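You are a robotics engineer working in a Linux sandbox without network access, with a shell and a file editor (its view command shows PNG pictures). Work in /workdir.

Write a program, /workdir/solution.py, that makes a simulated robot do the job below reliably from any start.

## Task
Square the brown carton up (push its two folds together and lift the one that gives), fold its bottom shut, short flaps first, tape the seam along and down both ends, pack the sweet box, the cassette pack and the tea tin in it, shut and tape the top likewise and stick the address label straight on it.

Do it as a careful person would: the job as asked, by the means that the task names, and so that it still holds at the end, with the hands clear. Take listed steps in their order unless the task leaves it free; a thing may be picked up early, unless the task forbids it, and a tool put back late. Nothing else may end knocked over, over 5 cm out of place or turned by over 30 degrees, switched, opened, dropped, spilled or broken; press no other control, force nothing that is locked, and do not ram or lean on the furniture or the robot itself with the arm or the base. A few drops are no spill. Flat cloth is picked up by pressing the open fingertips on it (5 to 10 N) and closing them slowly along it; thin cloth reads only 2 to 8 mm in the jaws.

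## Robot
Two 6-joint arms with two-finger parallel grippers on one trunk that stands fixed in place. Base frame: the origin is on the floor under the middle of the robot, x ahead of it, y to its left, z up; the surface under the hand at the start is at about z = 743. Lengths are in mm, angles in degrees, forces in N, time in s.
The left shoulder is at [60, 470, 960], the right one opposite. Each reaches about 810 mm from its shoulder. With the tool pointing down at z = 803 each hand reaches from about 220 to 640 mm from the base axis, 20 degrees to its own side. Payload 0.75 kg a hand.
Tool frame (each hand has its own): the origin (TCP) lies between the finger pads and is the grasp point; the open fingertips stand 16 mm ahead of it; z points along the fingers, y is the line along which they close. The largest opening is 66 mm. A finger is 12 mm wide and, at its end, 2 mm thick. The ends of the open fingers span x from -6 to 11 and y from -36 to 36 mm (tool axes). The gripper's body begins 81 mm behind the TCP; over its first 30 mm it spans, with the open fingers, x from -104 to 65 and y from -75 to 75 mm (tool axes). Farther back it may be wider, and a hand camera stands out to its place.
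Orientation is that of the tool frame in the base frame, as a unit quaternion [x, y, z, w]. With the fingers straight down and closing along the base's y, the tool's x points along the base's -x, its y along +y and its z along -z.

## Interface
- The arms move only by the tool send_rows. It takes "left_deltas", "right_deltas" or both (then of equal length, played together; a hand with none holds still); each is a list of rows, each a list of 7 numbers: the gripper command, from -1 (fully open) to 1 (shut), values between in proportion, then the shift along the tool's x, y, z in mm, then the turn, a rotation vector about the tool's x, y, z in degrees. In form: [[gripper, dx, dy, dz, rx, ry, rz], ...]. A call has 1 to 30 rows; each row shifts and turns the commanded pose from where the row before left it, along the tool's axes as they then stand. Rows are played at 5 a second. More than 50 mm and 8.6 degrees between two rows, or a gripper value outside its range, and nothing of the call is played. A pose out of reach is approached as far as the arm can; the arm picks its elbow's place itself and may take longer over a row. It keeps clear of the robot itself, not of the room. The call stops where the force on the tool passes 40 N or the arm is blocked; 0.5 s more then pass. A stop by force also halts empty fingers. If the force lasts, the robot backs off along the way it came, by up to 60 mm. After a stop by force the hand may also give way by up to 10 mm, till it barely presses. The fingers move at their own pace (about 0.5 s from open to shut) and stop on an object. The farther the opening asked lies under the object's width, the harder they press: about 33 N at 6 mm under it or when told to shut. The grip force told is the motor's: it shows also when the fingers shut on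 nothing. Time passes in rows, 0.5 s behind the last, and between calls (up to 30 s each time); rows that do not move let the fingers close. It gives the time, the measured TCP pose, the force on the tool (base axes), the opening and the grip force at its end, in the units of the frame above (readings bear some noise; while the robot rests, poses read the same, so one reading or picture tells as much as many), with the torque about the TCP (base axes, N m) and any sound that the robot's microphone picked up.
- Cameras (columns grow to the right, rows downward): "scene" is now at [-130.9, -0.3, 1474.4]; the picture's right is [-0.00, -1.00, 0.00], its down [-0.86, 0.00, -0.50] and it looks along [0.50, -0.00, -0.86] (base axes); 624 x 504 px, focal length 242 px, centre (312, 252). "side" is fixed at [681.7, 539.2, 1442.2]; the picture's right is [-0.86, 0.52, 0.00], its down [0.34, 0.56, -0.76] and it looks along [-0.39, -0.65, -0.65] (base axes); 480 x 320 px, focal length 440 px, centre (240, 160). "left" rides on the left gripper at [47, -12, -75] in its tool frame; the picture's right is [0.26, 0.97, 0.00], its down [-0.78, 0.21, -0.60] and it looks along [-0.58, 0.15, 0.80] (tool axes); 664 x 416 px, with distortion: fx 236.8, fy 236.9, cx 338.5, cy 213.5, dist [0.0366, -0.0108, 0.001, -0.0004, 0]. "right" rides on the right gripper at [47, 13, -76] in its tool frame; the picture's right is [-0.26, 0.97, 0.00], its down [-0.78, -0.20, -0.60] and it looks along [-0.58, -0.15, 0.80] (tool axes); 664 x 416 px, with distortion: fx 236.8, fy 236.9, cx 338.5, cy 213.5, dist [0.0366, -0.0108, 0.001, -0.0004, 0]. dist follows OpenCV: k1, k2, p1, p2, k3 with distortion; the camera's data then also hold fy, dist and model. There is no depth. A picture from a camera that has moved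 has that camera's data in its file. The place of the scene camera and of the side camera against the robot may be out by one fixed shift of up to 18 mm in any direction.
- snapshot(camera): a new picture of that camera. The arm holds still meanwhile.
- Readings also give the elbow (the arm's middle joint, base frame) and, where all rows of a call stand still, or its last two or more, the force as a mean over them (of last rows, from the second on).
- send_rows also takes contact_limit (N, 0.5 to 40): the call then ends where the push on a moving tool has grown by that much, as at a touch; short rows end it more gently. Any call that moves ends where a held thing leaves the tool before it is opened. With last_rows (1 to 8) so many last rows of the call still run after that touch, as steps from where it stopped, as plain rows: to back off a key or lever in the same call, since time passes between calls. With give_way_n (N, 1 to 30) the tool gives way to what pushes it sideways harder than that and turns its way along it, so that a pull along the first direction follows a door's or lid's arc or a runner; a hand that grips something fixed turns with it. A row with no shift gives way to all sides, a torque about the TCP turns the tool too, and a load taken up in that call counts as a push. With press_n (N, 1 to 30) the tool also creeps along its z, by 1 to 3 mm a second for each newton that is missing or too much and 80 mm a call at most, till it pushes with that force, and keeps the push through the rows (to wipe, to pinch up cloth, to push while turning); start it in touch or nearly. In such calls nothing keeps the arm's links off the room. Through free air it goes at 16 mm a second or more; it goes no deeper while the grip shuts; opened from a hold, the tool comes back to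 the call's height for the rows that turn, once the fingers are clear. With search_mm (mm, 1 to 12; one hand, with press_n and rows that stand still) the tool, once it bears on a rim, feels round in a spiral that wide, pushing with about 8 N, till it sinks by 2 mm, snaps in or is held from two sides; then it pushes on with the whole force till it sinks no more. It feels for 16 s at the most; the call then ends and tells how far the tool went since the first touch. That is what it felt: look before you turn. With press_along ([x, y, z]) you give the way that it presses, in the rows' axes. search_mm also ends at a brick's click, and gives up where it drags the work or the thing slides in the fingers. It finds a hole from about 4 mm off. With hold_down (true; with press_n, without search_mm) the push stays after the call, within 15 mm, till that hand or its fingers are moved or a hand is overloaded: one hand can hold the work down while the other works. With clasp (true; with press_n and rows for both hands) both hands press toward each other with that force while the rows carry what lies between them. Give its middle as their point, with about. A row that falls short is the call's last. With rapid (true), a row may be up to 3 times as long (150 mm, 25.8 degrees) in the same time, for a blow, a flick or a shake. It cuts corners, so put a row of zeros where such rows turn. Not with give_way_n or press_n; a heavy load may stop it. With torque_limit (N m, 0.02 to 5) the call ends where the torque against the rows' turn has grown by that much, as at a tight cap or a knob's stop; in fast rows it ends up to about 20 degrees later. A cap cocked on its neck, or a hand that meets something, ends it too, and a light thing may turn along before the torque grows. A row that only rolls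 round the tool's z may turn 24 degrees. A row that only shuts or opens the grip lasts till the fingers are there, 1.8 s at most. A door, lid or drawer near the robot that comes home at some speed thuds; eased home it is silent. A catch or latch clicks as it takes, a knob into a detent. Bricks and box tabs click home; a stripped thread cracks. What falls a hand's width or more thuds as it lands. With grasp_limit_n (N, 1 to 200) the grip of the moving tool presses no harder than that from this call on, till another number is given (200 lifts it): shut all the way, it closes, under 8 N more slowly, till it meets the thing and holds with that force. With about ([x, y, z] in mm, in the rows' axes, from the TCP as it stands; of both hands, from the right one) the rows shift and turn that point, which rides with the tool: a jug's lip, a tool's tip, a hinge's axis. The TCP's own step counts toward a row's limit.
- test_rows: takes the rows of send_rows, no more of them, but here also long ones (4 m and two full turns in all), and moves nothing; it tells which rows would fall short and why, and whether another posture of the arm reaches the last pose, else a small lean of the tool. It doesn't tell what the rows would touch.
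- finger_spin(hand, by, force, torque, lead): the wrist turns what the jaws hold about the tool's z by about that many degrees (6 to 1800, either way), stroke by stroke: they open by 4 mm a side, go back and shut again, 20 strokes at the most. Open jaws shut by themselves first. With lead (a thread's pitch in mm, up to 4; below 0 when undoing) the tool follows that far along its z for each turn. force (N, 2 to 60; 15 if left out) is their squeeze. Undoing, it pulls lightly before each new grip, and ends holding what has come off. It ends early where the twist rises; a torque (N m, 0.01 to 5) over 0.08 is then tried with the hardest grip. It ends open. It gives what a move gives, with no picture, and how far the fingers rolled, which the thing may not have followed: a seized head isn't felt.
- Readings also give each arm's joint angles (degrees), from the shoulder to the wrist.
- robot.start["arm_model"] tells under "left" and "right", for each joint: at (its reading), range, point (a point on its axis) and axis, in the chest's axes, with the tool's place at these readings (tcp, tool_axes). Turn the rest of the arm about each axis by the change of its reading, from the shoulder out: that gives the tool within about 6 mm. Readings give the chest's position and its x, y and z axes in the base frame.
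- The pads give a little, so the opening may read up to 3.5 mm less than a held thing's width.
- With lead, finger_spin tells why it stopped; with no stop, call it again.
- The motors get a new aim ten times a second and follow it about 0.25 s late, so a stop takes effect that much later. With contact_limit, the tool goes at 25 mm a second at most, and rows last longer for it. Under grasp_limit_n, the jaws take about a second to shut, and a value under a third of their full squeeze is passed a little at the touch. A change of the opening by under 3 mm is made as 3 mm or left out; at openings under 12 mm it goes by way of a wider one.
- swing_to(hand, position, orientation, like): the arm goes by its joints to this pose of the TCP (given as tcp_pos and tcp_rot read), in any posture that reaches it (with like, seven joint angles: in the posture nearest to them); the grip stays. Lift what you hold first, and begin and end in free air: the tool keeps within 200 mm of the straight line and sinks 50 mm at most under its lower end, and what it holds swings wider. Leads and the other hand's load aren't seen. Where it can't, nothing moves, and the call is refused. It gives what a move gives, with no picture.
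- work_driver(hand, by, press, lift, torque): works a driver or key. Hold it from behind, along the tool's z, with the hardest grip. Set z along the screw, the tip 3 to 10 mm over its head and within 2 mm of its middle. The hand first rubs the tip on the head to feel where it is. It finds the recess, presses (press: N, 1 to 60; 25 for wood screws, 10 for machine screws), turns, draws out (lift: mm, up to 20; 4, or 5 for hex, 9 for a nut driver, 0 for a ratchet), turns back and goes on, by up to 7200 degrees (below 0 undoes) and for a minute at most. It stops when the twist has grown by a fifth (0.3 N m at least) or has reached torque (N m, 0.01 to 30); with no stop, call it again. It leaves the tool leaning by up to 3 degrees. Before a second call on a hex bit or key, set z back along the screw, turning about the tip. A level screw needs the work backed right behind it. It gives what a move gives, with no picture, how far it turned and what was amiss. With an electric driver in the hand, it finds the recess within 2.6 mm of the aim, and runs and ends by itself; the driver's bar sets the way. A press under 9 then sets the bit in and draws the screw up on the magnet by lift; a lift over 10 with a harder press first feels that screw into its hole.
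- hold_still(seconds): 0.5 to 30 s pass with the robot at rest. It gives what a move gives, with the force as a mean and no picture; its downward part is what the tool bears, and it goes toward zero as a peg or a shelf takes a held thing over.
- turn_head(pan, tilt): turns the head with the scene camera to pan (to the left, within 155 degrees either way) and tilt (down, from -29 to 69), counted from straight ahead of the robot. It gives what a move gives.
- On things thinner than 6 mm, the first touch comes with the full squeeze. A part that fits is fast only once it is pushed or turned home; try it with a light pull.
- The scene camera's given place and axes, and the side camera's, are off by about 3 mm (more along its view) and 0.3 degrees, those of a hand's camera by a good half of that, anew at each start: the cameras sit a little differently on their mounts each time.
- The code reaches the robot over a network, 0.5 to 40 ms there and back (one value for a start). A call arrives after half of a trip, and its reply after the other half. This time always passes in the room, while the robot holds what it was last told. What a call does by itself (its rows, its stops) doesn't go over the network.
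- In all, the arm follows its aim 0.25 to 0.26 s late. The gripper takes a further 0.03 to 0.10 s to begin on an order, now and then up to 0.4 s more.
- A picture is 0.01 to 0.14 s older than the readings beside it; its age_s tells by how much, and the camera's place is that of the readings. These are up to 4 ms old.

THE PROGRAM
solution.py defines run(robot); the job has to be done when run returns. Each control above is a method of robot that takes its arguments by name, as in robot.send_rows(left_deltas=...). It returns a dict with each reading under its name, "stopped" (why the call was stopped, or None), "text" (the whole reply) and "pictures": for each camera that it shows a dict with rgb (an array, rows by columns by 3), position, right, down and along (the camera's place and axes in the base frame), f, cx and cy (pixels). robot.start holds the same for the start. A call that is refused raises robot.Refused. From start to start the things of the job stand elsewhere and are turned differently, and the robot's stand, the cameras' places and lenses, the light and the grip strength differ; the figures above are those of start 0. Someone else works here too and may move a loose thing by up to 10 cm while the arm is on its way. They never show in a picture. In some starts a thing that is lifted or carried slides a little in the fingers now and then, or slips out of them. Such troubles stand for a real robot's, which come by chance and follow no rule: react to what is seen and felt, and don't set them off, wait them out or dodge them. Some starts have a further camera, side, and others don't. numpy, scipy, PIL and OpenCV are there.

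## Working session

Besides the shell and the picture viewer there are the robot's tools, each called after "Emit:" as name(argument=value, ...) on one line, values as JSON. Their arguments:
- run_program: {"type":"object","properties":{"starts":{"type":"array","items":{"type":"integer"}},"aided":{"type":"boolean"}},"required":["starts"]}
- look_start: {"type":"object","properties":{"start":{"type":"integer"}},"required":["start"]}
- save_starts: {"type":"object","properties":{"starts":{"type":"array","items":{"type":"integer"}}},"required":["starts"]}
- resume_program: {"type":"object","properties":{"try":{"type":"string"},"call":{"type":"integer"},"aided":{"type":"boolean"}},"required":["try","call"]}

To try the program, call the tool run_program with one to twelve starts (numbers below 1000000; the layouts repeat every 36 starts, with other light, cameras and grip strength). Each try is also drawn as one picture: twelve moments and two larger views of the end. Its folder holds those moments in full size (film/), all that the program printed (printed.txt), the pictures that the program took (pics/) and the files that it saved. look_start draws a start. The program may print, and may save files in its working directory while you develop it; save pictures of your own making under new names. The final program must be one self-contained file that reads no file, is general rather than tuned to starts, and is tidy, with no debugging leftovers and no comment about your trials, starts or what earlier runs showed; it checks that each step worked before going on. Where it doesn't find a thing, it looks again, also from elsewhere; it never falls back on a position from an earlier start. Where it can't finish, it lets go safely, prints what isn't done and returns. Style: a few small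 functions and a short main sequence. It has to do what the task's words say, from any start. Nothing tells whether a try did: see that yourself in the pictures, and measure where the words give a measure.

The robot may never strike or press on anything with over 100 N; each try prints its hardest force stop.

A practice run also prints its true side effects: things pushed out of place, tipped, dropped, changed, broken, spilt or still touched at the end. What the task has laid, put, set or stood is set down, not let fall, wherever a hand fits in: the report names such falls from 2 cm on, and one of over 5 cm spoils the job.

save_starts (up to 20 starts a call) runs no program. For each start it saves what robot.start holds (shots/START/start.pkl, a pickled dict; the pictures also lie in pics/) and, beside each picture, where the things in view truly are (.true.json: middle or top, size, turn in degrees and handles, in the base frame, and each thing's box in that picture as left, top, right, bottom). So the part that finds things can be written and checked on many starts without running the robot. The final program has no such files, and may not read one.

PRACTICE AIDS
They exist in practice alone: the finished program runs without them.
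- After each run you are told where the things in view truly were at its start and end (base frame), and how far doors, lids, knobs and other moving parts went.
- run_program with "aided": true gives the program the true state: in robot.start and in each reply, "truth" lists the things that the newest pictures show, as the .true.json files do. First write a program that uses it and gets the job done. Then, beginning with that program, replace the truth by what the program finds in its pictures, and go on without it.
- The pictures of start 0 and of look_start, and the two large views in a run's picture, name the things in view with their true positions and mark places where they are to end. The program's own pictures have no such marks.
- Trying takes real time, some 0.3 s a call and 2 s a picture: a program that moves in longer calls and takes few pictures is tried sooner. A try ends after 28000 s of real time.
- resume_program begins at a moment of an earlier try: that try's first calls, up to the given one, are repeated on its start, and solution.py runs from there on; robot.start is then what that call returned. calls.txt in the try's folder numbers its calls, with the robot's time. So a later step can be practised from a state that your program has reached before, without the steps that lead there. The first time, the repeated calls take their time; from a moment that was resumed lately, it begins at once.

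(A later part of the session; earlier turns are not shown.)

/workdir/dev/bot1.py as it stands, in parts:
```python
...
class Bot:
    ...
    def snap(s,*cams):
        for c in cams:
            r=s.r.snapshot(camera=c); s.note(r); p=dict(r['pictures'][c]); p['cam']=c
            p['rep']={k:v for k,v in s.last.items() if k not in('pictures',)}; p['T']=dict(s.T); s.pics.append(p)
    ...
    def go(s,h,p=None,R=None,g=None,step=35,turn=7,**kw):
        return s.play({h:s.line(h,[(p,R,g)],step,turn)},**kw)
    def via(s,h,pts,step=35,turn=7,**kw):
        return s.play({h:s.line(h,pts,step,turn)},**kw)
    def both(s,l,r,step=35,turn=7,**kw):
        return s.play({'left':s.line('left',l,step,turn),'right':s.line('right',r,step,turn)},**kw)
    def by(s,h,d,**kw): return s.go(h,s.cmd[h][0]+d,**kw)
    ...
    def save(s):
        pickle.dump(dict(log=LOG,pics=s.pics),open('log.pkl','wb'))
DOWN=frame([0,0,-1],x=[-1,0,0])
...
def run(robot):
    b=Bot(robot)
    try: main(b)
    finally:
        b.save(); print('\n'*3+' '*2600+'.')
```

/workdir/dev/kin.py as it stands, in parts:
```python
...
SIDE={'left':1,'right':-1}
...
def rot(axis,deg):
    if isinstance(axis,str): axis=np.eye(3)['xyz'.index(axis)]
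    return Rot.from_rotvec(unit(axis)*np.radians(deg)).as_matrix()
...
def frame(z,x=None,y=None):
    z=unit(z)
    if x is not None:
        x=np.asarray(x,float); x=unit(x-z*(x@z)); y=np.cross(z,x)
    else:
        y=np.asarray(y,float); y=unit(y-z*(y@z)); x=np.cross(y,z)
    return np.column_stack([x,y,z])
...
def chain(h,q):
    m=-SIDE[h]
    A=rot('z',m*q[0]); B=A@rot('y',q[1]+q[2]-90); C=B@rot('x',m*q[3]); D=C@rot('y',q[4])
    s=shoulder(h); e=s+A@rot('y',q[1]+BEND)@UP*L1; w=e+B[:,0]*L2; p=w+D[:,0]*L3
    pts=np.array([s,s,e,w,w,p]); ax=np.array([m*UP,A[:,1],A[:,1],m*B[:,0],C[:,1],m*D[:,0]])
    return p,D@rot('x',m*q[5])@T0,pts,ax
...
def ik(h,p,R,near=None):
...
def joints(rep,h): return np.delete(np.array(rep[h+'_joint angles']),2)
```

Emit:
run_program(starts=[11,23,18], aided=true)

```text
start 11: the program ran to its end; ended at 241 s after 111 calls; force stops 0; side effects: none; picture: runs/004_start11/film.png
truly, at the start (base frame, mm): brown carton middle [380.0, 9.0, 745.0], turned -91.0 degrees; sweet box middle [442.0, 231.0, 761.0], turned -141.0 degrees; brown carton inside top [333.0, 9.0, 821.0], turned -91.0 degrees; cassette pack middle [306.0, 297.0, 778.0], turned -71.0 degrees; tea tin middle [585.0, 190.0, 778.0], turned 13.0 degrees; address label middle [552.0, 307.0, 818.0], turned -89.0 degrees; brown carton front bottom flap middle [289.0, 10.0, 745.0], turned to 0.0 degrees (shut 90.0, open 0.0); label feeder middle [590.0, 308.0, 780.0], turned -89.0 degrees; brown carton left bottom flap middle [293.0, 45.0, 751.0], turned to 0.0 degrees (shut 90.0, open 0.0); brown carton back bottom flap middle [287.0, -140.0, 754.0], turned to 0.0 degrees (shut 90.0, open 0.0); brown carton left wall middle [381.0, 44.0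, 751.0], turned to 2.0 degrees (shut 90.0, open 0.0); brown carton back wall middle [378.0, -141.0, 754.0], turned to 178.0 degrees (shut 90.0, open 0.0); brown carton left top flap middle [468.0, 43.0, 751.0], turned to 0.0 degrees (shut 90.0, open 0.0); brown carton front top flap middle [472.0, 8.0, 745.0], turned to 0.0 degrees (shut 90.0, open 0.0); brown carton back top flap middle [470.0, -142.0, 754.0], turned to 0.0 degrees (shut 90.0, open 0.0)
truly, at the end (base frame, mm): brown carton middle [380.0, 9.0, 745.0], turned -91.0 degrees; sweet box middle [442.0, 231.0, 761.0], turned -141.0 degrees; brown carton inside top [333.0, 9.0, 821.0], turned -91.0 degrees; cassette pack middle [306.0, 297.0, 778.0], turned -71.0 degrees; tea tin middle [585.0, 190.0, 778.0], turned 13.0 degrees; address label middle [552.0, 307.0, 818.0], turned -89.0 degrees; red tape gun middle [490.0, -345.0, 772.0], turned 27.0 degrees; label feeder middle [590.0, 308.0, 780.0], turned -89.0 degrees; brown carton right wall middle [378.0, -177.0, 747.0], turned to 2.0 degrees (shut 90.0, open 0.0); brown carton right bottom flap middle [290.0, -175.0, 747.0], turned to -0.0 degrees (shut 90.0, open 0.0); brown carton back wall middle [378.0, -141.0, 754.0], turned to 178.0 degrees (shut 90.0, open 0.0); brown carton back bottom flap middle [287.0, -140.0, 754.0], turned to 0.0 degrees (shut 90.0, open 0.0); brown carton back top flap middle [470.0, -142.0, 754.0], turned to 0.0 degrees (shut 90.0, open 0.0)
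truly, parts that move: brown carton front bottom flap turns from 90 (shut) to 0 (open) degrees: 0 at the start, 0 to 0 on the way, 0 at the end; brown carton left bottom flap turns from 90 (shut) to 0 (open) degrees: 0 at the start, 0 to 0 on the way, 0 at the end; brown carton back bottom flap turns from 90 (shut) to 0 (open) degrees: 0 at the start, 0 to 0 on the way, 0 at the end; brown carton left wall turns from 90 (shut) to 0 (open) degrees: 2 at the start, 2 to 2 on the way, 2 at the end; brown carton back wall turns from 90 (shut) to 0 (open) degrees: 178 at the start, 178 to 178 on the way, 178 at the end; brown carton left top flap turns from 90 (shut) to 0 (open) degrees: 0 at the start, 0 to 0 on the way, 0 at the end; brown carton front top flap turns from 90 (shut) to 0 (open) degrees: 0 at the start, 0 to 0 on the way, 0 at the end; brown carton back top flap turns from 90 (shut) to 0 (open) degrees: 0 at the start, 0 to 0 on the way, 0 at the end
                                                                                                                                                                                                                                                                                                                                                                                                                                                                                                                                                                                                                                                                                                                                                                                                                                                                                                                                                                                                                                                                                                                                                                                                                                                                                                                                                                                                                                                                              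                                                                                                                                                                                                                                                                                                                                                                                                                                                                                                                                                                                                                                                                                                                                                                                                                                                                                                                                                                                                                                                                                                                    .

start 23: the program ran to its end; ended at 226 s after 109 calls; force stops 0; side effects: none; picture: runs/004_start23/film.png
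truly, at the start (base frame, mm): brown carton middle [501.0, -79.0, 734.0], turned -85.0 degrees; sweet box middle [364.0, 54.0, 750.0], turned 10.0 degrees; brown carton inside top [454.0, -83.0, 811.0], turned -85.0 degrees; cassette pack middle [284.0, 200.0, 767.0], turned 62.0 degrees; tea tin middle [443.0, 190.0, 767.0], turned 88.0 degrees; address label middle [532.0, 133.0, 807.0], turned -82.0 degrees; brown carton front bottom flap middle [410.0, -87.0, 734.0], turned to 0.0 degrees (shut 90.0, open 0.0); brown carton left bottom flap middle [411.0, -51.0, 741.0], turned to 0.0 degrees (shut 90.0, open 0.0); brown carton back bottom flap middle [422.0, -236.0, 743.0], turned to 0.0 degrees (shut 90.0, open 0.0); label feeder middle [570.0, 138.0, 770.0], turned -82.0 degrees; brown carton left wall middle [498.0, -44.0, 741.0], turned to 2.0 degrees (shut 90.0, open 0.0); brown carton back wall middle [513.0, -228.0, 743.0], turned to 178.0 degrees (shut 90.0, open 0.0); brown carton left top flap middle [585.0, -37.0, 741.0], turned to 0.0 degrees (shut 90.0, open 0.0); brown carton front top flap middle [592.0, -71.0, 734.0], turned to 0.0 degrees (shut 90.0, open 0.0); brown carton back top flap middle [604.0, -221.0, 743.0], turned to 0.0 degrees (shut 90.0, open 0.0)
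truly, at the end (base frame, mm): brown carton middle [501.0, -79.0, 734.0], turned -85.0 degrees; sweet box middle [364.0, 54.0, 750.0], turned 10.0 degrees; brown carton inside top [454.0, -83.0, 811.0], turned -85.0 degrees; cassette pack middle [284.0, 200.0, 767.0], turned 62.0 degrees; tea tin middle [443.0, 190.0, 767.0], turned 88.0 degrees; address label middle [532.0, 133.0, 807.0], turned -82.0 degrees; red tape gun middle [513.0, -512.0, 761.0], turned 18.0 degrees; brown carton right bottom flap middle [429.0, -271.0, 737.0], turned to -0.0 degrees (shut 90.0, open 0.0); brown carton back bottom flap middle [422.0, -236.0, 743.0], turned to 0.0 degrees (shut 90.0, open 0.0); brown carton back wall middle [513.0, -228.0, 743.0], turned to 178.0 degrees (shut 90.0, open 0.0)
truly, parts that move: brown carton front bottom flap turns from 90 (shut) to 0 (open) degrees: 0 at the start, 0 to 0 on the way, 0 at the end; brown carton left bottom flap turns from 90 (shut) to 0 (open) degrees: 0 at the start, 0 to 0 on the way, 0 at the end; brown carton back bottom flap turns from 90 (shut) to 0 (open) degrees: 0 at the start, 0 to 0 on the way, 0 at the end; brown carton left wall turns from 90 (shut) to 0 (open) degrees: 2 at the start, 2 to 2 on the way, 2 at the end; brown carton back wall turns from 90 (shut) to 0 (open) degrees: 178 at the start, 178 to 178 on the way, 178 at the end; brown carton left top flap turns from 90 (shut) to 0 (open) degrees: 0 at the start, 0 to 0 on the way, 0 at the end; brown carton front top flap turns from 90 (shut) to 0 (open) degrees: 0 at the start, 0 to 0 on the way, 0 at the end; brown carton back top flap turns from 90 (shut) to 0 (open) degrees: 0 at the start, 0 to 0 on the way, 0 at the end
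                                                                                                                                                                                                                                                                                                                                                                                                                                                                                                                                                                                                                                                                                                                                                                                                                                                                                                                                                                                                                                                                                                                                                                                                                                                                                                                                                                                                                                                                                                                                                                                                                                                                                                                                                                                                                                                                                                                                                                                                                                                                                                                                                                                                                                                                                                                                                                                                                                                                                                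                                                                                                  .

start 18: the program ran to its end; ended at 232 s after 111 calls; force stops 0; side effects: none; picture: runs/004_start18/film.png
truly, at the start (base frame, mm): brown carton middle [324.0, -134.0, 744.0], turned -80.0 degrees; sweet box middle [392.0, 78.0, 760.0], turned 1.0 degrees; brown carton inside top [278.0, -142.0, 820.0], turned -80.0 degrees; cassette pack middle [334.0, 205.0, 777.0], turned -168.0 degrees; tea tin middle [532.0, 314.0, 777.0], turned -45.0 degrees; address label middle [541.0, 151.0, 817.0], turned -109.0 degrees; brown carton left wall middle [318.0, -99.0, 750.0], turned to 2.0 degrees (shut 90.0, open 0.0); brown carton left top flap middle [404.0, -84.0, 750.0], turned to 0.0 degrees (shut 90.0, open 0.0); brown carton left bottom flap middle [232.0, -114.0, 750.0], turned to 0.0 degrees (shut 90.0, open 0.0); brown carton front top flap middle [414.0, -118.0, 744.0], turned to 0.0 degrees (shut 90.0, open 0.0); brown carton front bottom flap middle [234.0, -150.0, 744.0], turned to 0.0 degrees (shut 90.0, open 0.0); brown carton back wall middle [350.0, -282.0, 753.0], turned to 178.0 degrees (shut 90.0, open 0.0); brown carton back top flap middle [440.0, -266.0, 753.0], turned to 0.0 degrees (shut 90.0, open 0.0); brown carton back bottom flap middle [260.0, -297.0, 753.0], turned to 0.0 degrees (shut 90.0, open 0.0); label feeder middle [577.0, 139.0, 779.0], turned -109.0 degrees; red tape gun middle [387.0, -463.0, 771.0], turned 28.0 degrees
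truly, at the end (base frame, mm): brown carton middle [324.0, -134.0, 744.0], turned -80.0 degrees; sweet box middle [392.0, 78.0, 760.0], turned 1.0 degrees; brown carton inside top [278.0, -142.0, 820.0], turned -80.0 degrees; cassette pack middle [334.0, 205.0, 777.0], turned -168.0 degrees; tea tin middle [532.0, 314.0, 777.0], turned -45.0 degrees; address label middle [541.0, 151.0, 817.0], turned -109.0 degrees; red tape gun middle [387.0, -463.0, 771.0], turned 28.0 degrees; brown carton right bottom flap middle [270.0, -331.0, 746.0], turned to -0.0 degrees (shut 90.0, open 0.0); brown carton back bottom flap middle [260.0, -297.0, 753.0], turned to 0.0 degrees (shut 90.0, open 0.0); brown carton back wall middle [350.0, -282.0, 753.0], turned to 178.0 degrees (shut 90.0, open 0.0); brown carton back top flap middle [440.0, -266.0, 753.0], turned to 0.0 degrees (shut 90.0, open 0.0); brown carton front bottom flap middle [234.0, -150.0, 744.0], turned to 0.0 degrees (shut 90.0, open 0.0); brown carton front top flap middle [414.0, -118.0, 744.0], turned to 0.0 degrees (shut 90.0, open 0.0); brown carton left bottom flap middle [232.0, -114.0, 750.0], turned to 0.0 degrees (shut 90.0, open 0.0); brown carton left wall middle [318.0, -99.0, 750.0], turned to 2.0 degrees (shut 90.0, open 0.0)
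truly, parts that move: brown carton left wall turns from 90 (shut) to 0 (open) degrees: 2 at the start, 2 to 2 on the way, 2 at the end; brown carton left top flap turns from 90 (shut) to 0 (open) degrees: 0 at the start, 0 to 0 on the way, 0 at the end; brown carton left bottom flap turns from 90 (shut) to 0 (open) degrees: 0 at the start, 0 to 0 on the way, 0 at the end; brown carton front top flap turns from 90 (shut) to 0 (open) degrees: 0 at the start, 0 to 0 on the way, 0 at the end; brown carton front bottom flap turns from 90 (shut) to 0 (open) degrees: 0 at the start, 0 to 0 on the way, 0 at the end; brown carton back wall turns from 90 (shut) to 0 (open) degrees: 178 at the start, 178 to 178 on the way, 178 at the end; brown carton back top flap turns from 90 (shut) to 0 (open) degrees: 0 at the start, 0 to 0 on the way, 0 at the end; brown carton back bottom flap turns from 90 (shut) to 0 (open) degrees: 0 at the start, 0 to 0 on the way, 0 at the end
                                                                                                                                                                                                                                                                                                                                                                                                                                                                                                                                                                                                                                                                                                                                                                                                                                                                                                                                                                                                                                                                                                                                                                                                                                                                                                                                                                                                                                                                              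                                                                                                                                                                                                                                                                                                                                                                                                                                                                                                                                                                                                                                                                                                                                                                                                                                                                                                                                                                                                                                                                                                                    .
```

```bash
cd /workdir; ls runs/004_start11; grep -v '^ *\.*$' runs/004_start*/printed.txt | cut -c1-250 | head; python3 - <<'EOF'
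import re
s=open('dev/bot1.py').read()
s=s.replace("b.save(); print('\\n'*3+' '*2600+'.')","b.save(); OUT.close()")
s="import builtins\nOUT=open('out.txt','w')\ndef print(*a,**k): builtins.print(*a,**k,file=OUT,flush=True)\n"+s
open('dev/bot1.py','w').write(s)
EOF
cat > dev/vis.py <<'EOF'
import cv2, numpy as np
from scipy.spatial.transform import Rotation as Rot
def camR(c): return np.column_stack([c['right'],c['down'],c['along']])
def pix(c,Q):
    z=np.maximum(Q[...,2],1.); x=np.clip(Q[...,0]/z,-2,2); y=np.clip(Q[...,1]/z,-2,2)
    if 'dist' in c:
        k1,k2,p1,p2,k3=c['dist']; r=np.minimum(x*x+y*y,3.2); k=1+k1*r+k2*r*r
        x,y=x*k+2*p1*x*y+p2*(r+2*x*x),y*k+p1*(r+2*y*y)+2*p2*x*y
    return np.stack([c['cx']+c['f']*x,c['cy']+c.get('fy',c['f'])*y],-1)
def proj(c,P): return pix(c,(np.asarray(P,float)-c['position'])@camR(c))
def grad(rgb,s):
    g=cv2.GaussianBlur(np.log(rgb.astype(np.float32)+20),(0,0),s)
    return np.dstack([cv2.Sobel(g,-1,1,0,ksize=3),cv2.Sobel(g,-1,0,1,ksize=3)])*(s/8*2.5)
def samp(G,uv):
    sh=uv.shape[:-1]; m=(uv-.5).reshape(sh[0],-1,2).astype(np.float32)
    return np.concatenate([cv2.remap(np.ascontiguousarray(G[...,i:i+3]),m[...,0],m[...,1],cv2.INTER_LINEAR) for i in(0,3)],-1).reshape(*sh,6)
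def escore(G,uv,sat=.12):
    t=uv[...,-1,:]-uv[...,0,:]; t/=np.linalg.norm(t,axis=-1,keepdims=True)+1e-6
    g=samp(G,uv).mean(-2); n=g[...,:3]*t[...,1:]-g[...,3:]*t[...,:1]; a=g[...,:3]*t[...,:1]+g[...,3:]*t[...,1:]
    e=np.maximum(np.linalg.norm(n,axis=-1)-1.5*np.linalg.norm(a,axis=-1),0)
    return (e/(e+sat))
def chunks(segs,L=35,n=6):
    out=[]
    for a,b in segs:
        a=np.array(a,float);b=np.array(b,float);k=max(1,round(np.linalg.norm(b-a)/L))
        out+=[a+(b-a)*((i+(np.arange(n)+.5)/n)/k)[:,None] for i in range(k)]
    return np.array(out)
def cem(f,x0,sd,n=300,it=8,rng=np.random.default_rng(0),prior=None):
    m=np.array(x0,float); C=np.diag(np.array(sd,float)**2); best=(-1e9,m)
    for i in range(it):
        X=rng.multivariate_normal(m,C,n); X[0]=best[1]; s=f(X); k=np.argsort(-s)[:n//10]
        best=(s[k[0]],X[k[0]]); D=X[k]-m; m=X[k].mean(0); C=.5*D.T@D/len(k)+.5*np.cov(X[k].T)+1e-9*np.eye(len(m))
    return best
def draw(im,uv,col=(0,255,0)):
    for p in uv.reshape(-1,2):
        if 0<=p[0]<im.shape[1] and 0<=p[1]<im.shape[0]: im[int(p[1]),int(p[0])]=col
EOF
cat > dev/cal1.py <<'EOF'
import sys; sys.path.insert(0,'dev')
from kin import *; from vis import *
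def rect(c,yaw,a,b,z):
    R=rot('z',yaw); P=[np.array([c[0],c[1],z])+R@[sx*a/2,sy*b/2,0] for sx,sy in((1,1),(1,-1),(-1,-1),(-1,1))]
    return [(P[i],P[(i+1)%4]) for i in range(4)]
def model(T):
    z=T['sweet box']['foot_top_z'][0]; c=np.array(T['brown carton']['centre']); 
    d=sum(np.array(T['back '+k]['centre'])-T['left '+k]['centre'] for k in('wall','top flap','bottom flap')); yaw=np.degrees(np.arctan2(d[1],d[0]))
    R=rot('z',yaw); f=lambda u,v,w: np.array([c[0],c[1],z])+R@[u,v,w]; S=[]
    for s in(1,-1):
        S+=[(f(42,s*128,12.5),f(258,s*128,12.5)),(f(39,s*55,12),f(39,s*124,12)),(f(-108,s*128,3),f(30,s*128,3))]
    S+=[(f(-110,-125,4),f(-110,125,4)),(f(260,-125,12.5),f(260,125,12.5))]
    for n in('sweet box','cassette pack','label feeder','address label'):
        t=T[n]; S+=rect(t['centre'],t['yaw'],*t['size'][:2],t['foot_top_z'][1])
    return chunks(S)
def fitcam(c,P,sr=3,sp=5):
    R0=camR(c); x=np.zeros(6)
    def uvs(X):
        R=Rot.from_rotvec(np.radians(X[:,3:])).as_matrix()@R0
        return pix(c,np.einsum('bcnk,bkj->bcnj',P[None]-(c['position']+X[:,:3])[:,None,None],R))
    for s,k,n,it in((5,1,1500,6),(2.5,.5,500,8),(1.2,.2,400,14)):
        G=grad(c['rgb'],s)
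        if c['cam'] in SIDE:
            dark=cv2.dilate(MASK[c['cam']],np.ones((int(4*s),int(4*s)),np.uint8)); G[dark>0]=0
        sc,x=cem(lambda X:escore(G,uvs(X)).sum(-1)-.002*(X[:,:3]**2).sum(1),x,np.array([sp]*3+[sr]*3)*k,n,it)
    return x,sc,uvs(x[None])
if __name__=='__main__':
  for run in sys.argv[1:]:
    L=pickle.load(open(run+'/log.pkl','rb')); P=model(L['pics'][-1]['T']); ims=[]; res=[]
    MASK={h:(np.percentile([c['rgb'].max(2) for c in L['pics'] if c['cam']==h],30,axis=0)<75).astype(np.uint8) for h in SIDE}
    for i,c in enumerate(L['pics']):
        if c['cam']=='side' or (c['cam']=='scene' and 0<i<len(L['pics'])-4): continue
        x,sc,uv=fitcam(c,P) if c['cam'] in SIDE else fitcam(c,P,.2,8)
        im=c['rgb'].copy(); draw(im,uv); draw(im,proj(c,P),(255,0,0))
        if c['cam'] in SIDE:
            h=c['cam']; tcp=np.array(c['rep'][h+'_tcp_pos']); dR=Rot.from_rotvec(np.radians(x[3:])).as_matrix()
            e=c['position']+x[:3]+dR@(tcp-c['position'])-tcp; ims.append(im); res.append((h,joints(c['rep'],h),e,x[3:],sc))
            if run==sys.argv[1]: print(i,h[0],joints(c['rep'],h).round(),e,x[3:],round(sc,1))
        else: print(i,c['cam'],x,round(sc,1))
    pickle.dump(res,open(run+'/cal.pkl','wb'))
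    if run==sys.argv[1]: cv2.imwrite('v/a.png',np.vstack([np.hstack(ims[k:k+3]) for k in(2,8,20)])[...,::-1])
EOF
time python3 dev/cal1.py runs/004_start11 runs/004_start23 runs/004_start18
```

```text
calls.txt
film
film.png
log.pkl
pics
printed.txt
solution.py
0 scene [-9.  -2.7  1.1  0.6  0.3  0.1] 51.8
2 l [  4. -15. 114.   0.  81.   4.] [-3.2 -3.6 -0.6] [-4.1  3.5  4.6] 10.7
3 r [  4. -15. 115.   1.  82.   4.] [9.  0.9 6.8] [ 3.8 -7.7 -3.3] 5.7
4 r [  38.   24.   77.   10.   77. -101.] [-10.1  -0.6  -0.2] [ 2.2  2.4 -1.8] 24.4
5 r [  25.   12.  111.   34.   49. -130.] [-2.9 -3.5  0.3] [ 3.2  2.4 -1.6] 30.1
6 r [ 52.  18.  84.   0.  76. -56.] [-4.2 -7.3 -1.5] [ 2.   3.3 -1.9] 31.3
7 r [ 60.  11. 112.  -4.  32.  79.] [ 7.  -8.5  2.2] [ 0.9  3.1 -2.2] 19.1
10 r [58. 33. 59. -2. 86. 78.] [ 3.8 -4.4  2.5] [ 0.3  3.4 -0.7] 15.0
11 r [ 50.  20.  90.  -1.  73. -84.] [-1.  -1.1 -3.4] [ 1.8  4.4 -2.7] 20.6
12 r [61. 40. 59. -6. 80. 57.] [ 5.6 -7.6  4.2] [ 1.3  4.5 -1.2] 13.5
13 r [53. 16. 93.  8. 55. 78.] [ 4.3 -7.6  2. ] [ 1.5  3.2 -1.4] 18.2
16 r [62. 30. 74. -6. 71. -1.] [-3.9 -6.4  2.6] [ 1.   3.  -2.2] 34.3
17 r [ 41.  14. 101.   9.  52. -65.] [-2.2 -5.2 -2.9] [ 2.7  3.3 -1.9] 38.2
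18 r [50. 19. 94.  5. 52. 55.] [-0.5  1.3  1. ] [0.2 2.7 0. ] 11.6
19 r [  17.    9.  121.   45.   46. -155.] [-1.3  4.9 -1.4] [ 3.6  1.8 -1.8] 39.8
22 r [  44.   28.   80.    6.   66. -143.] [ 2.6 -8.1  4.1] [ 1.2  3.5 -1.3] 22.5
23 r [51. 27. 82.  5. 74. 28.] [-0.5 -0.4  0.6] [ 0.8  2.8 -1.9] 15.3
24 r [ 56.  27.  80.  -1.  74. -58.] [-4.5 -5.2 -1.8] [ 1.8  3.3 -2.2] 24.6
25 r [56. 39. 59.  5. 85. 45.] [8.2 5.  3.3] [-0.5  4.9 -1. ] 17.7
28 l [60. 22. 81. -2. 78.  8.] [ 1.4 -0.8  1.2] [ 2.4  0.7 -0.3] 30.8
29 l [37. 26. 90. 40. 64. 27.] [-4.5 -1.9 -7.2] [ 0.5  0.  -1. ] 17.4
30 l [55. 37. 62.  0. 82. 15.] [ 1.9  0.1 -4. ] [ 2.1  0.3 -0.1] 24.9
31 l [61. 20. 89. -3. 44. 86.] [ 1.1  0.2 -4.2] [ 2.  -0.  -0.9] 29.2
34 l [ 55.  26.  78.  -1.  78. -20.] [-1.   0.2 -2.2] [ 2.3 -0.1 -0.5] 18.9
35 l [ 48.  26.  71.   6.  92. -53.] [ 4.8  5.4 -5.3] [ 1.3  1.8 -0.3] 22.4
36 l [ 49.  12. 110.   6.  40. -53.] [ 4.1  0.9 -6.9] [ 1.3  1.9 -0.8] 22.4
37 l [ 57.  22.  76.  -5.  64. 120.] [ 3.   0.2 -3.6] [ 2.1  0.  -0.2] 37.5
40 l [ 57.  34.  58.  -4.  93. -24.] [ 3.7  1.2 -3.5] [ 1.8  0.9 -1.1] 18.5
41 l [ 80.  47.  51. -37.  85. 156.] [ 7.3  2.4 -2.1] [ 2.  -0.7  0.6] 44.0
42 l [  46.   37.   67.    5.   66. -156.] [ 1.3  3.2 -3.9] [ 1.8  0.3 -0.6] 16.0
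43 l [ 50.  11. 112.   7.  42. -78.] [ 3.   1.4 -5.1] [ 1.6  2.1 -0.6] 22.6
46 l [ 51.  32.  63.   0.  89. -53.] [ 1.5  3.4 -6.2] [ 1.3  0.8 -0.4] 20.4
47 l [62. 17. 89. -6. 72. 20.] [ 0.9 -0.5  0.1] [ 2.1  0.4 -0.4] 38.4
48 l [ 39.  14.  95.  15.  68. -64.] [ 2.5  1.8 -6.5] [ 1.1  1.8 -0.9] 24.2
49 l [ 33.  14. 118.  72.  36.  28.] [ 0.5 -4.8 -3.7] [ 0.5  0.7 -2.1] 21.7
52 scene [-10.6   5.3   9.4   0.    0.4  -0.2] 53.0
53 scene [-7.7 -0.6  9.4  0.4  0.5 -0.2] 51.8
54 scene [-9.   3.3 10.8  0.1  0.5 -0.2] 53.3
55 scene [-9.5 -0.9 10.4  0.3  0.6  0. ] 52.8
0 scene [ 2.6  3.5  3.2 -1.1  0.7  0.2] 49.8
52 scene [ 8.1  3.6  6.1 -1.1  1.1  0.2] 50.2
53 scene [ 6.2  5.6  4.6 -1.2  0.9  0.2] 49.6
54 scene [ 4.1  6.4  9.2 -1.2  1.   0.2] 49.4
55 scene [ 9.3  0.8  3.3 -1.   1.   0.2] 50.9
0 scene [ 1.3  0.8 -3.   0.5 -0.3  0.1] 49.2
52 scene [-1.  -0.4 -2.4  0.5 -0.3  0.1] 49.7
53 scene [ 1.9 -1.  -2.2  0.5 -0.2  0.4] 49.1
54 scene [-0.3 -0.8 -2.1  0.4 -0.3  0.2] 48.2
55 scene [ 1.9 -1.8 -3.6  0.6 -0.   0.3] 50.7
real	2m36.539s
user	2m27.873s
sys	0m7.467s
```

View /workdir/v/a.png

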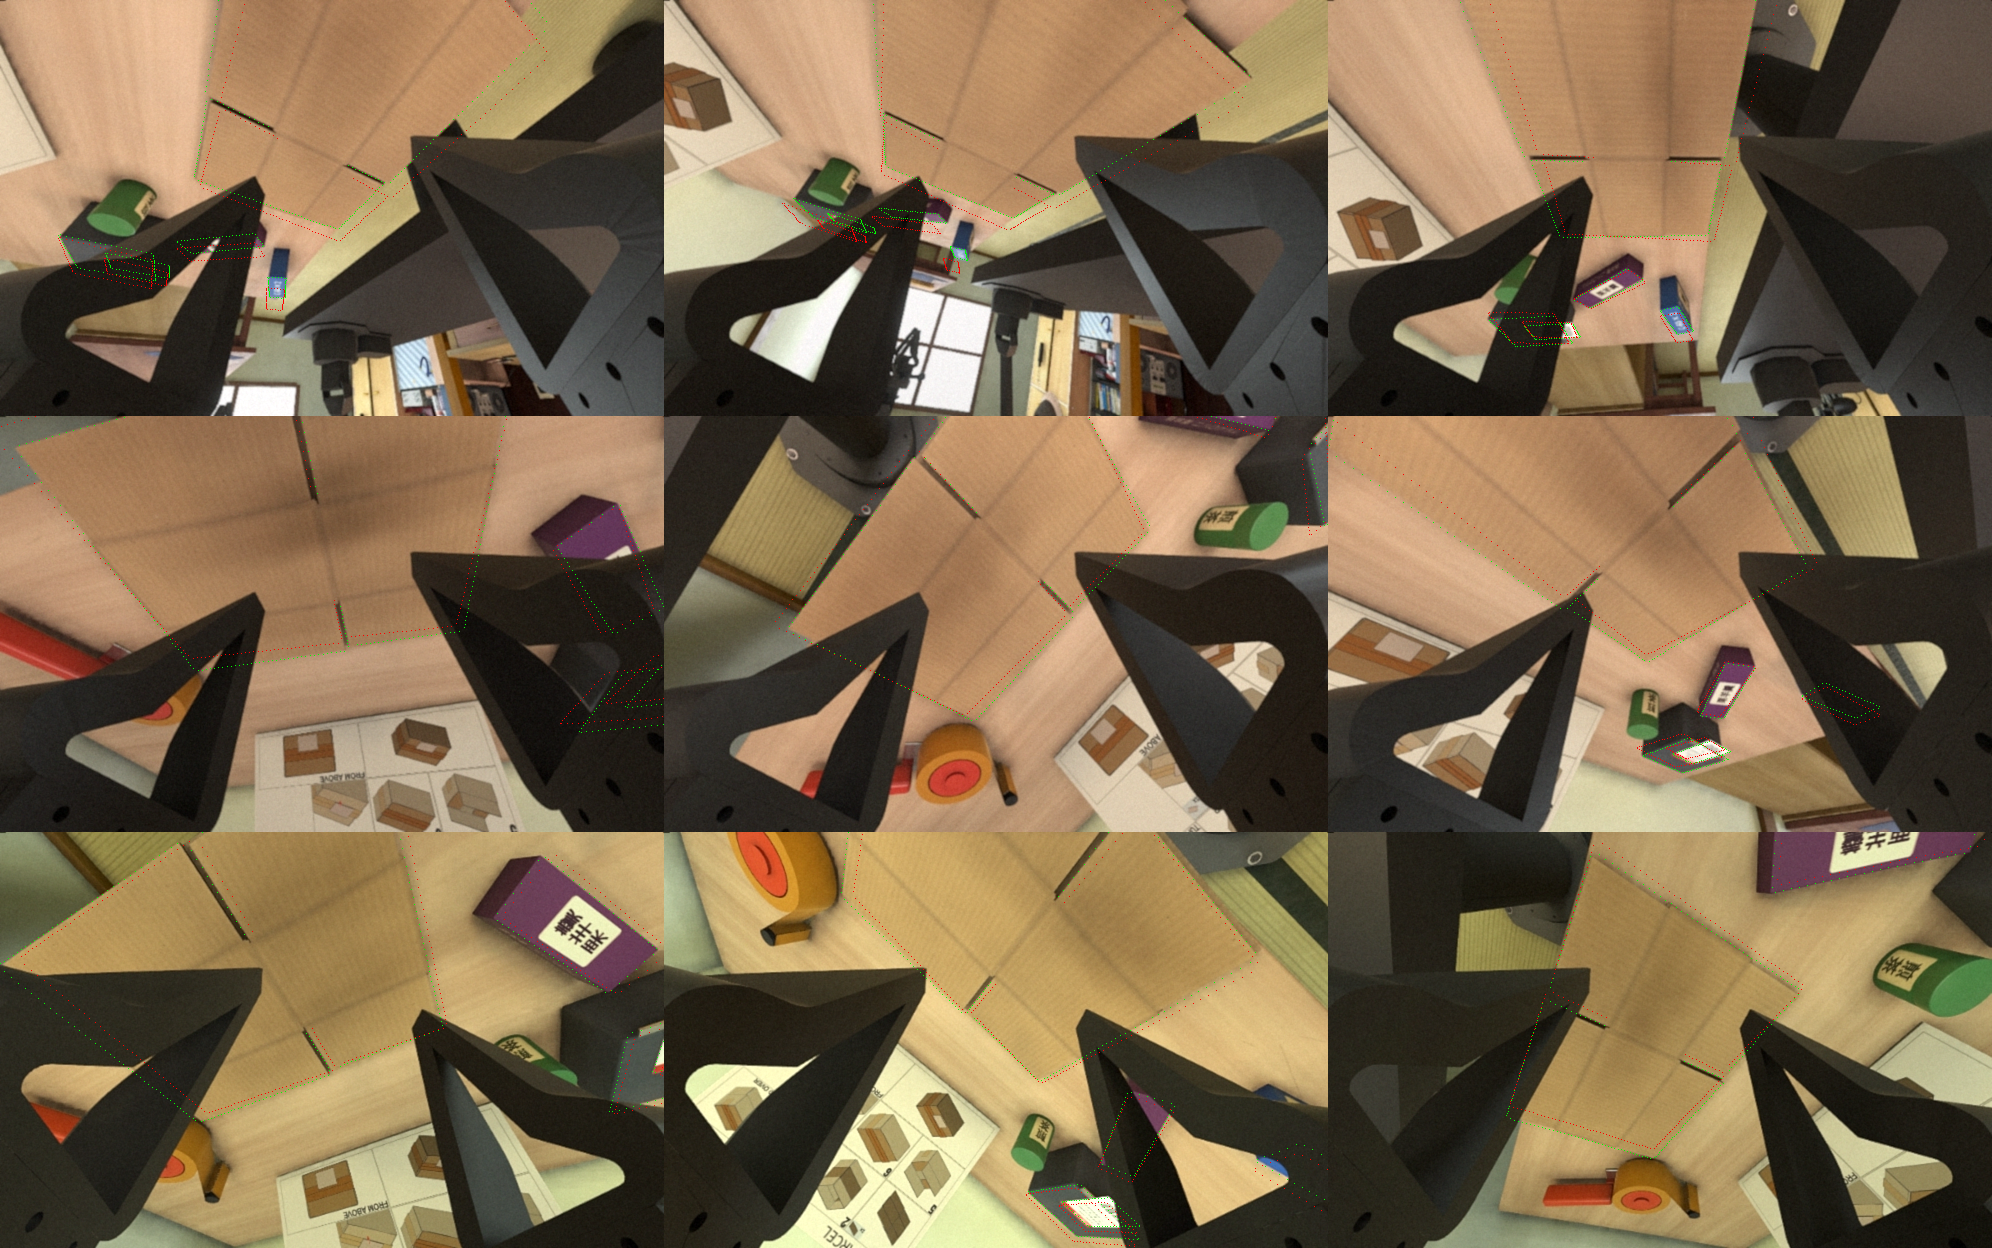

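```bash
cd /workdir && cat > dev/cal2.py <<'EOF'
import sys; sys.path.insert(0,'dev')
from kin import *
from scipy.optimize import least_squares
np.set_printoptions(precision=2)
def J(h,q):
    p,R,pts,ax=chain(h,q); return np.vstack([np.cross(ax,p-pts).T*np.pi/180,ax.T]),p,R
for run in sys.argv[1:]:
    res=pickle.load(open(run+'/cal.pkl','rb'))
    for h in SIDE:
        D=[r for r in res if r[0]==h and r[4]>16]
        for name in('const','joint','joint+tool','joint+base'):
            A=[];y=[]
            for _,q,e,w,sc in D:
                Jq,p,R=J(h,q)
                a={'const':np.eye(6),'joint':Jq,'joint+tool':np.hstack([Jq,np.vstack([R,0*R])]),'joint+base':np.hstack([Jq,np.eye(6)[:,:3]])}[name]
                W=np.array([1,1,1,5,5,5.]); A.append(a*W[:,None]); y.append(np.r_[e,w]*W)
            A=np.vstack(A);y=np.concatenate(y)
            x=least_squares(lambda x:A@x-y,np.zeros(A.shape[1]),loss='soft_l1').x
            r=(A@x-y).reshape(-1,6)/W
            print(run[-2:],h[0],len(D),name,x,'res',np.median(np.linalg.norm(r[:,:3],axis=1)).round(2),np.median(np.linalg.norm(r[:,3:],axis=1)).round(2))
# friction
rows=[]
for run in sys.argv[1:]:
    L=pickle.load(open(run+'/log.pkl','rb'))['log']; X=[];Y=[]
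    for l in L:
        for h,path in l['paths'].items():
            q=joints(l['rep'],h); qc=ik(h,*l['cmd'][h],q); q0=ik(h,*path[0][:2])
            p,R,pts,ax=chain(h,q); lev=np.array([np.cross(a,(p+pts[4])/2-c)[2] for a,c in zip(ax,pts)])
            X.append((qc-q0,lev,h=='left')); Y.append(q-qc)
    Y=np.array(Y); dq=np.array([x[0] for x in X]); lev=np.array([x[1] for x in X]); lf=np.array([x[2] for x in X])
    for hh in(0,1):
      s=''
      for j in range(6):
        k=(np.abs(dq[:,j])>4)&(lf==hh); A=np.c_[np.ones(k.sum()),np.sign(dq[k,j])]; x=np.linalg.lstsq(A,Y[k,j],rcond=None)[0]
        s+=f' {x} {np.std(A@x-Y[k,j]):.2f}'
      print(run[-2:],hh,s)
EOF
python3 dev/cal2.py runs/004_start11 runs/004_start23 runs/004_start18
```

```text
11 l 16 const [ 1.96  0.76 -4.08  1.77  0.54 -0.55] res 3.5 0.75
11 l 16 joint [-0.09  1.4  -1.51 -0.64  1.87 -0.42] res 3.03 0.71
11 l 16 joint+tool [-0.09  1.59 -1.58 -0.63  1.81 -0.42  0.57 -0.81 -1.53] res 2.8 0.69
11 l 16 joint+base [-0.24  0.91 -0.61 -0.6   1.54 -0.58  0.89 -3.4   0.87] res 3.3 0.62
11 r 12 const [-1.74 -5.1   0.1   1.81  3.21 -1.84] res 5.98 0.89
11 r 12 joint [-1.58 -0.47  0.76  3.85  0.75 -0.8 ] res 6.06 0.91
11 r 12 joint+tool [-1.89 -1.23  0.43  3.83  1.78 -1.03 -2.42  1.48  8.47] res 5.71 0.92
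11 r 12 joint+base [ -0.79  -3.43   2.02   3.64   2.27   0.11  11.88   3.55 -18.19] res 5.83 0.67
23 l 15 const [-2.63 -6.82  2.54  0.88 -2.44 -2.7 ] res 4.96 1.08
23 l 15 joint [ 1.18  0.23 -0.49 -2.28 -0.71 -0.91] res 3.99 0.85
23 l 15 joint+tool [ 1.2   0.39 -0.53 -2.31 -0.8  -0.89 -0.24 -1.15 -1.43] res 4.09 0.87
23 l 15 joint+base [ 0.51  0.64 -0.17 -2.12 -1.3  -1.63 -5.03 -4.26  5.76] res 4.05 0.88
23 r 8 const [ 3.14 -2.33 -6.2  -0.76 -1.2  -2.36] res 3.23 0.88
23 r 8 joint [ 0.18  0.38  0.51 -1.59 -1.54  3.05] res 3.64 0.73
23 r 8 joint+tool [ 0.39  0.3   0.1  -1.6  -1.08  3.27  3.11 -0.02  2.82] res 2.69 0.75
23 r 8 joint+base [  1.87   0.14  -1.3   -1.65   0.34   4.83   3.8  -13.97 -11.3 ] res 3.41 0.55
18 l 8 const [-5.31 -6.78 -3.2  -0.42 -3.59 -2.24] res 5.7 1.27
18 l 8 joint [ 1.72  0.46 -0.39 -3.   -1.98 -0.1 ] res 3.72 1.17
18 l 8 joint+tool [ 1.73 -0.15  0.61 -3.07 -2.25 -0.1   0.62 -4.82  2.21] res 4.16 0.95
18 l 8 joint+base [ 1.33  1.17 -1.55 -2.89 -1.74 -0.52 -4.75  2.44  0.18] res 3.31 1.12
18 r 8 const [ 1.01 -4.18 -4.63 -0.84  0.3   1.89] res 3.88 0.93
18 r 8 joint [-0.41  0.63  0.01 -0.66  0.58 -1.86] res 5.26 0.82
18 r 8 joint+tool [-0.76 -0.09 -0.4  -0.78  1.67 -1.99 -2.58  0.25  6.92] res 3.65 0.73
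18 r 8 joint+base [ 0.06 -0.51 -0.67 -0.82  2.23 -1.07  2.95 -1.31 -9.53] res 5.12 0.64
11 0  [-0.14 -0.05] 0.22 [ 0.09 -0.97] 0.14 [ 0.24 -0.34] 0.20 [ 0.32 -0.1 ] 0.37 [-0.02 -0.17] 0.26 [-0.23 -0.05] 0.36
11 1  [ 0.07 -0.09] 0.11 [ 0.79 -0.94] 0.36 [-0.1  -0.51] 0.22 [-0.53 -0.29] 0.28 [ 0.21 -0.26] 0.16 [ 0.07 -0.19] 0.23
23 0  [-0.03 -0.11] 0.15 [ 0.36 -1.  ] 0.30 [ 0.01 -0.49] 0.29 [ 0.42 -0.21] 0.30 [ 0.12 -0.27] 0.29 [-0.12 -0.26] 0.28
23 1  [-0.02 -0.12] 0.09 [ 0.9  -0.97] 0.33 [-0.49 -0.3 ] 0.34 [ 0.15 -0.05] 0.32 [ 0.33 -0.2 ] 0.40 [-0.2  -0.23] 0.26
18 0  [ 0.08 -0.2 ] 0.30 [ 0.09 -0.9 ] 0.17 [ 0.2  -0.57] 0.21 [ 0.23 -0.01] 0.50 [-0.19 -0.34] 0.23 [ 0.   -0.11] 0.46
18 1  [-0.02 -0.11] 0.11 [ 0.75 -1.03] 0.50 [-0.25 -0.38] 0.25 [-0.44 -0.26] 0.26 [ 0.3  -0.16] 0.19 [ 0.14 -0.26] 0.15
```

```bash
cd /workdir
cat > dev/e_sq.py <<'EOF'
def st(b,tag=''):
    T=b.T; print('   ',tag,T['brown carton']['centre'],T['brown carton']['yaw'],T['brown carton']['tilt'],{''.join(w[0] for w in k.split()):T[k]['now'] for k in T if 'now' in T[k]})
def main(b):
    b.both([([330,300,950],DOWN)],[([330,-350,950],DOWN)])
    b.snap('scene'); T=b.T; st(b)
    z=T['sweet box']['foot_top_z'][0]; c=np.array([*T['brown carton']['centre'][:2],z]); C=rot('z',T['brown carton']['yaw'])
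    u,v,w=C.T; f=lambda *a:c+C@a
    RL=frame(u*np.sin(np.radians(50))-w*np.cos(np.radians(50)),x=-w)
    RR=frame(-u*.5-w*.866,x=-v)
    tl=lambda p:p-RL@[8,0,16]
    tr=lambda p:p-RR@[2,-33,16]
    b.both([(tl(f(-122,0,120)),RL,-.5),(tl(f(-122,0,25)),)],[(tr(f(272,0,120)),RR,-1),(tr(f(272,0,25)),)])
    for zz in(10,5,0,-5,-10):
        b.both([(tl(f(-122,0,zz)),)],[(tr(f(272,0,zz)),)])
    b.snap('side','left','right'); st(b)
    b.both([(tl(f(-116,0,-3)),)],[(tr(f(272,0,-3)),)])
    for uu in(262,256,250,244):
        b.go('right',tr(f(uu,0,0))); st(b)
    b.snap('side','left','right'); st(b)
    arc=lambda a,r=138:tr(f(110+r*np.cos(np.radians(a))+4*np.sin(np.radians(a)),0,r*np.sin(np.radians(a))))
    b.via('right',[(arc(a),) for a in range(2,21,3)]); st(b)
    b.snap('side','right'); st(b)
    b.via('right',[(arc(a),) for a in range(25,91,5)]); st(b)
    b.snap('side','right'); st(b)
    for a in(100,110,120):
        b.via('right',[(arc(90)+u*90,)]); b.snap('side'); st(b,'free')
        b.r.hold_still(seconds=10); b.snap('side'); st(b,'10s')
        b.via('right',[(arc(90),),(arc(a),)],step=12); b.snap('side'); st(b,a)
    b.via('right',[(arc(90)+u*90,)]); b.snap('side'); st(b,'free')
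    b.by('left',-u*40+w*100); b.snap('side','scene'); st(b,'free')
EOF
./mk dev/e_sq.py
```

```text
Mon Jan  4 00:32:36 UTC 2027
```

Emit:
run_program(starts=[11], aided=true)

```text
start 11: the program ran to its end; ended at 68 s after 48 calls; force stops 0; side effects: none; picture: runs/005_start11/film.png
truly, at the start (base frame, mm): brown carton middle [380.0, 9.0, 745.0], turned -91.0 degrees; sweet box middle [442.0, 231.0, 761.0], turned -141.0 degrees; brown carton inside top [333.0, 9.0, 821.0], turned -91.0 degrees; cassette pack middle [306.0, 297.0, 778.0], turned -71.0 degrees; tea tin middle [585.0, 190.0, 778.0], turned 13.0 degrees; address label middle [552.0, 307.0, 818.0], turned -89.0 degrees; brown carton front bottom flap middle [289.0, 10.0, 745.0], turned to 0.0 degrees (shut 90.0, open 0.0); label feeder middle [590.0, 308.0, 780.0], turned -89.0 degrees; brown carton left bottom flap middle [293.0, 45.0, 751.0], turned to 0.0 degrees (shut 90.0, open 0.0); brown carton back bottom flap middle [287.0, -140.0, 754.0], turned to 0.0 degrees (shut 90.0, open 0.0); brown carton left wall middle [381.0, 44.0, 751.0], turned to 2.0 degrees (shut 90.0, open 0.0); brown carton back wall middle [378.0, -141.0, 754.0], turned to 178.0 degrees (shut 90.0, open 0.0); brown carton left top flap middle [468.0, 43.0, 751.0], turned to 0.0 degrees (shut 90.0, open 0.0); brown carton front top flap middle [472.0, 8.0, 745.0], turned to 0.0 degrees (shut 90.0, open 0.0); brown carton back top flap middle [470.0, -142.0, 754.0], turned to 0.0 degrees (shut 90.0, open 0.0)
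truly, at the end (base frame, mm): brown carton middle [381.0, 29.0, 745.0], turned -91.0 degrees; sweet box middle [442.0, 230.0, 761.0], turned -141.0 degrees; brown carton inside top [334.0, 30.0, 821.0], turned -91.0 degrees; cassette pack middle [306.0, 297.0, 778.0], turned -71.0 degrees; tea tin middle [585.0, 190.0, 778.0], turned 13.0 degrees; address label middle [552.0, 307.0, 818.0], turned -89.0 degrees; brown carton left wall middle [382.0, 65.0, 751.0], turned to 2.0 degrees (shut 90.0, open 0.0); brown carton back wall middle [379.0, -120.0, 754.0], turned to 178.0 degrees (shut 90.0, open 0.0); brown carton left bottom flap middle [294.0, 66.0, 751.0], turned to 0.0 degrees (shut 90.0, open 0.0); brown carton left top flap middle [469.0, 63.0, 751.0], turned to 0.0 degrees (shut 90.0, open 0.0); brown carton back top flap middle [470.0, -122.0, 754.0], turned to 0.0 degrees (shut 90.0, open 0.0); brown carton back bottom flap middle [287.0, -119.0, 754.0], turned to 0.0 degrees (shut 90.0, open 0.0); brown carton front bottom flap middle [290.0, 31.0, 745.0], turned to 0.0 degrees (shut 90.0, open 0.0); brown carton front top flap middle [472.0, 28.0, 745.0], turned to 0.0 degrees (shut 90.0, open 0.0); red tape gun middle [490.0, -345.0, 772.0], turned 27.0 degrees; label feeder middle [590.0, 308.0, 780.0], turned -89.0 degrees
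truly, parts that move: brown carton front bottom flap turns from 90 (shut) to 0 (open) degrees: 0 at the start, 0 to 0 on the way, 0 at the end; brown carton left bottom flap turns from 90 (shut) to 0 (open) degrees: 0 at the start, 0 to 0 on the way, 0 at the end; brown carton back bottom flap turns from 90 (shut) to 0 (open) degrees: 0 at the start, 0 to 0 on the way, 0 at the end; brown carton left wall turns from 90 (shut) to 0 (open) degrees: 2 at the start, 2 to 2 on the way, 2 at the end; brown carton back wall turns from 90 (shut) to 0 (open) degrees: 178 at the start, 178 to 178 on the way, 178 at the end; brown carton left top flap turns from 90 (shut) to 0 (open) degrees: 0 at the start, 0 to 0 on the way, 0 at the end; brown carton front top flap turns from 90 (shut) to 0 (open) degrees: 0 at the start, 0 to 0 on the way, 0 at the end; brown carton back top flap turns from 90 (shut) to 0 (open) degrees: 0 at the start, 0 to 0 on the way, 0 at the end
```

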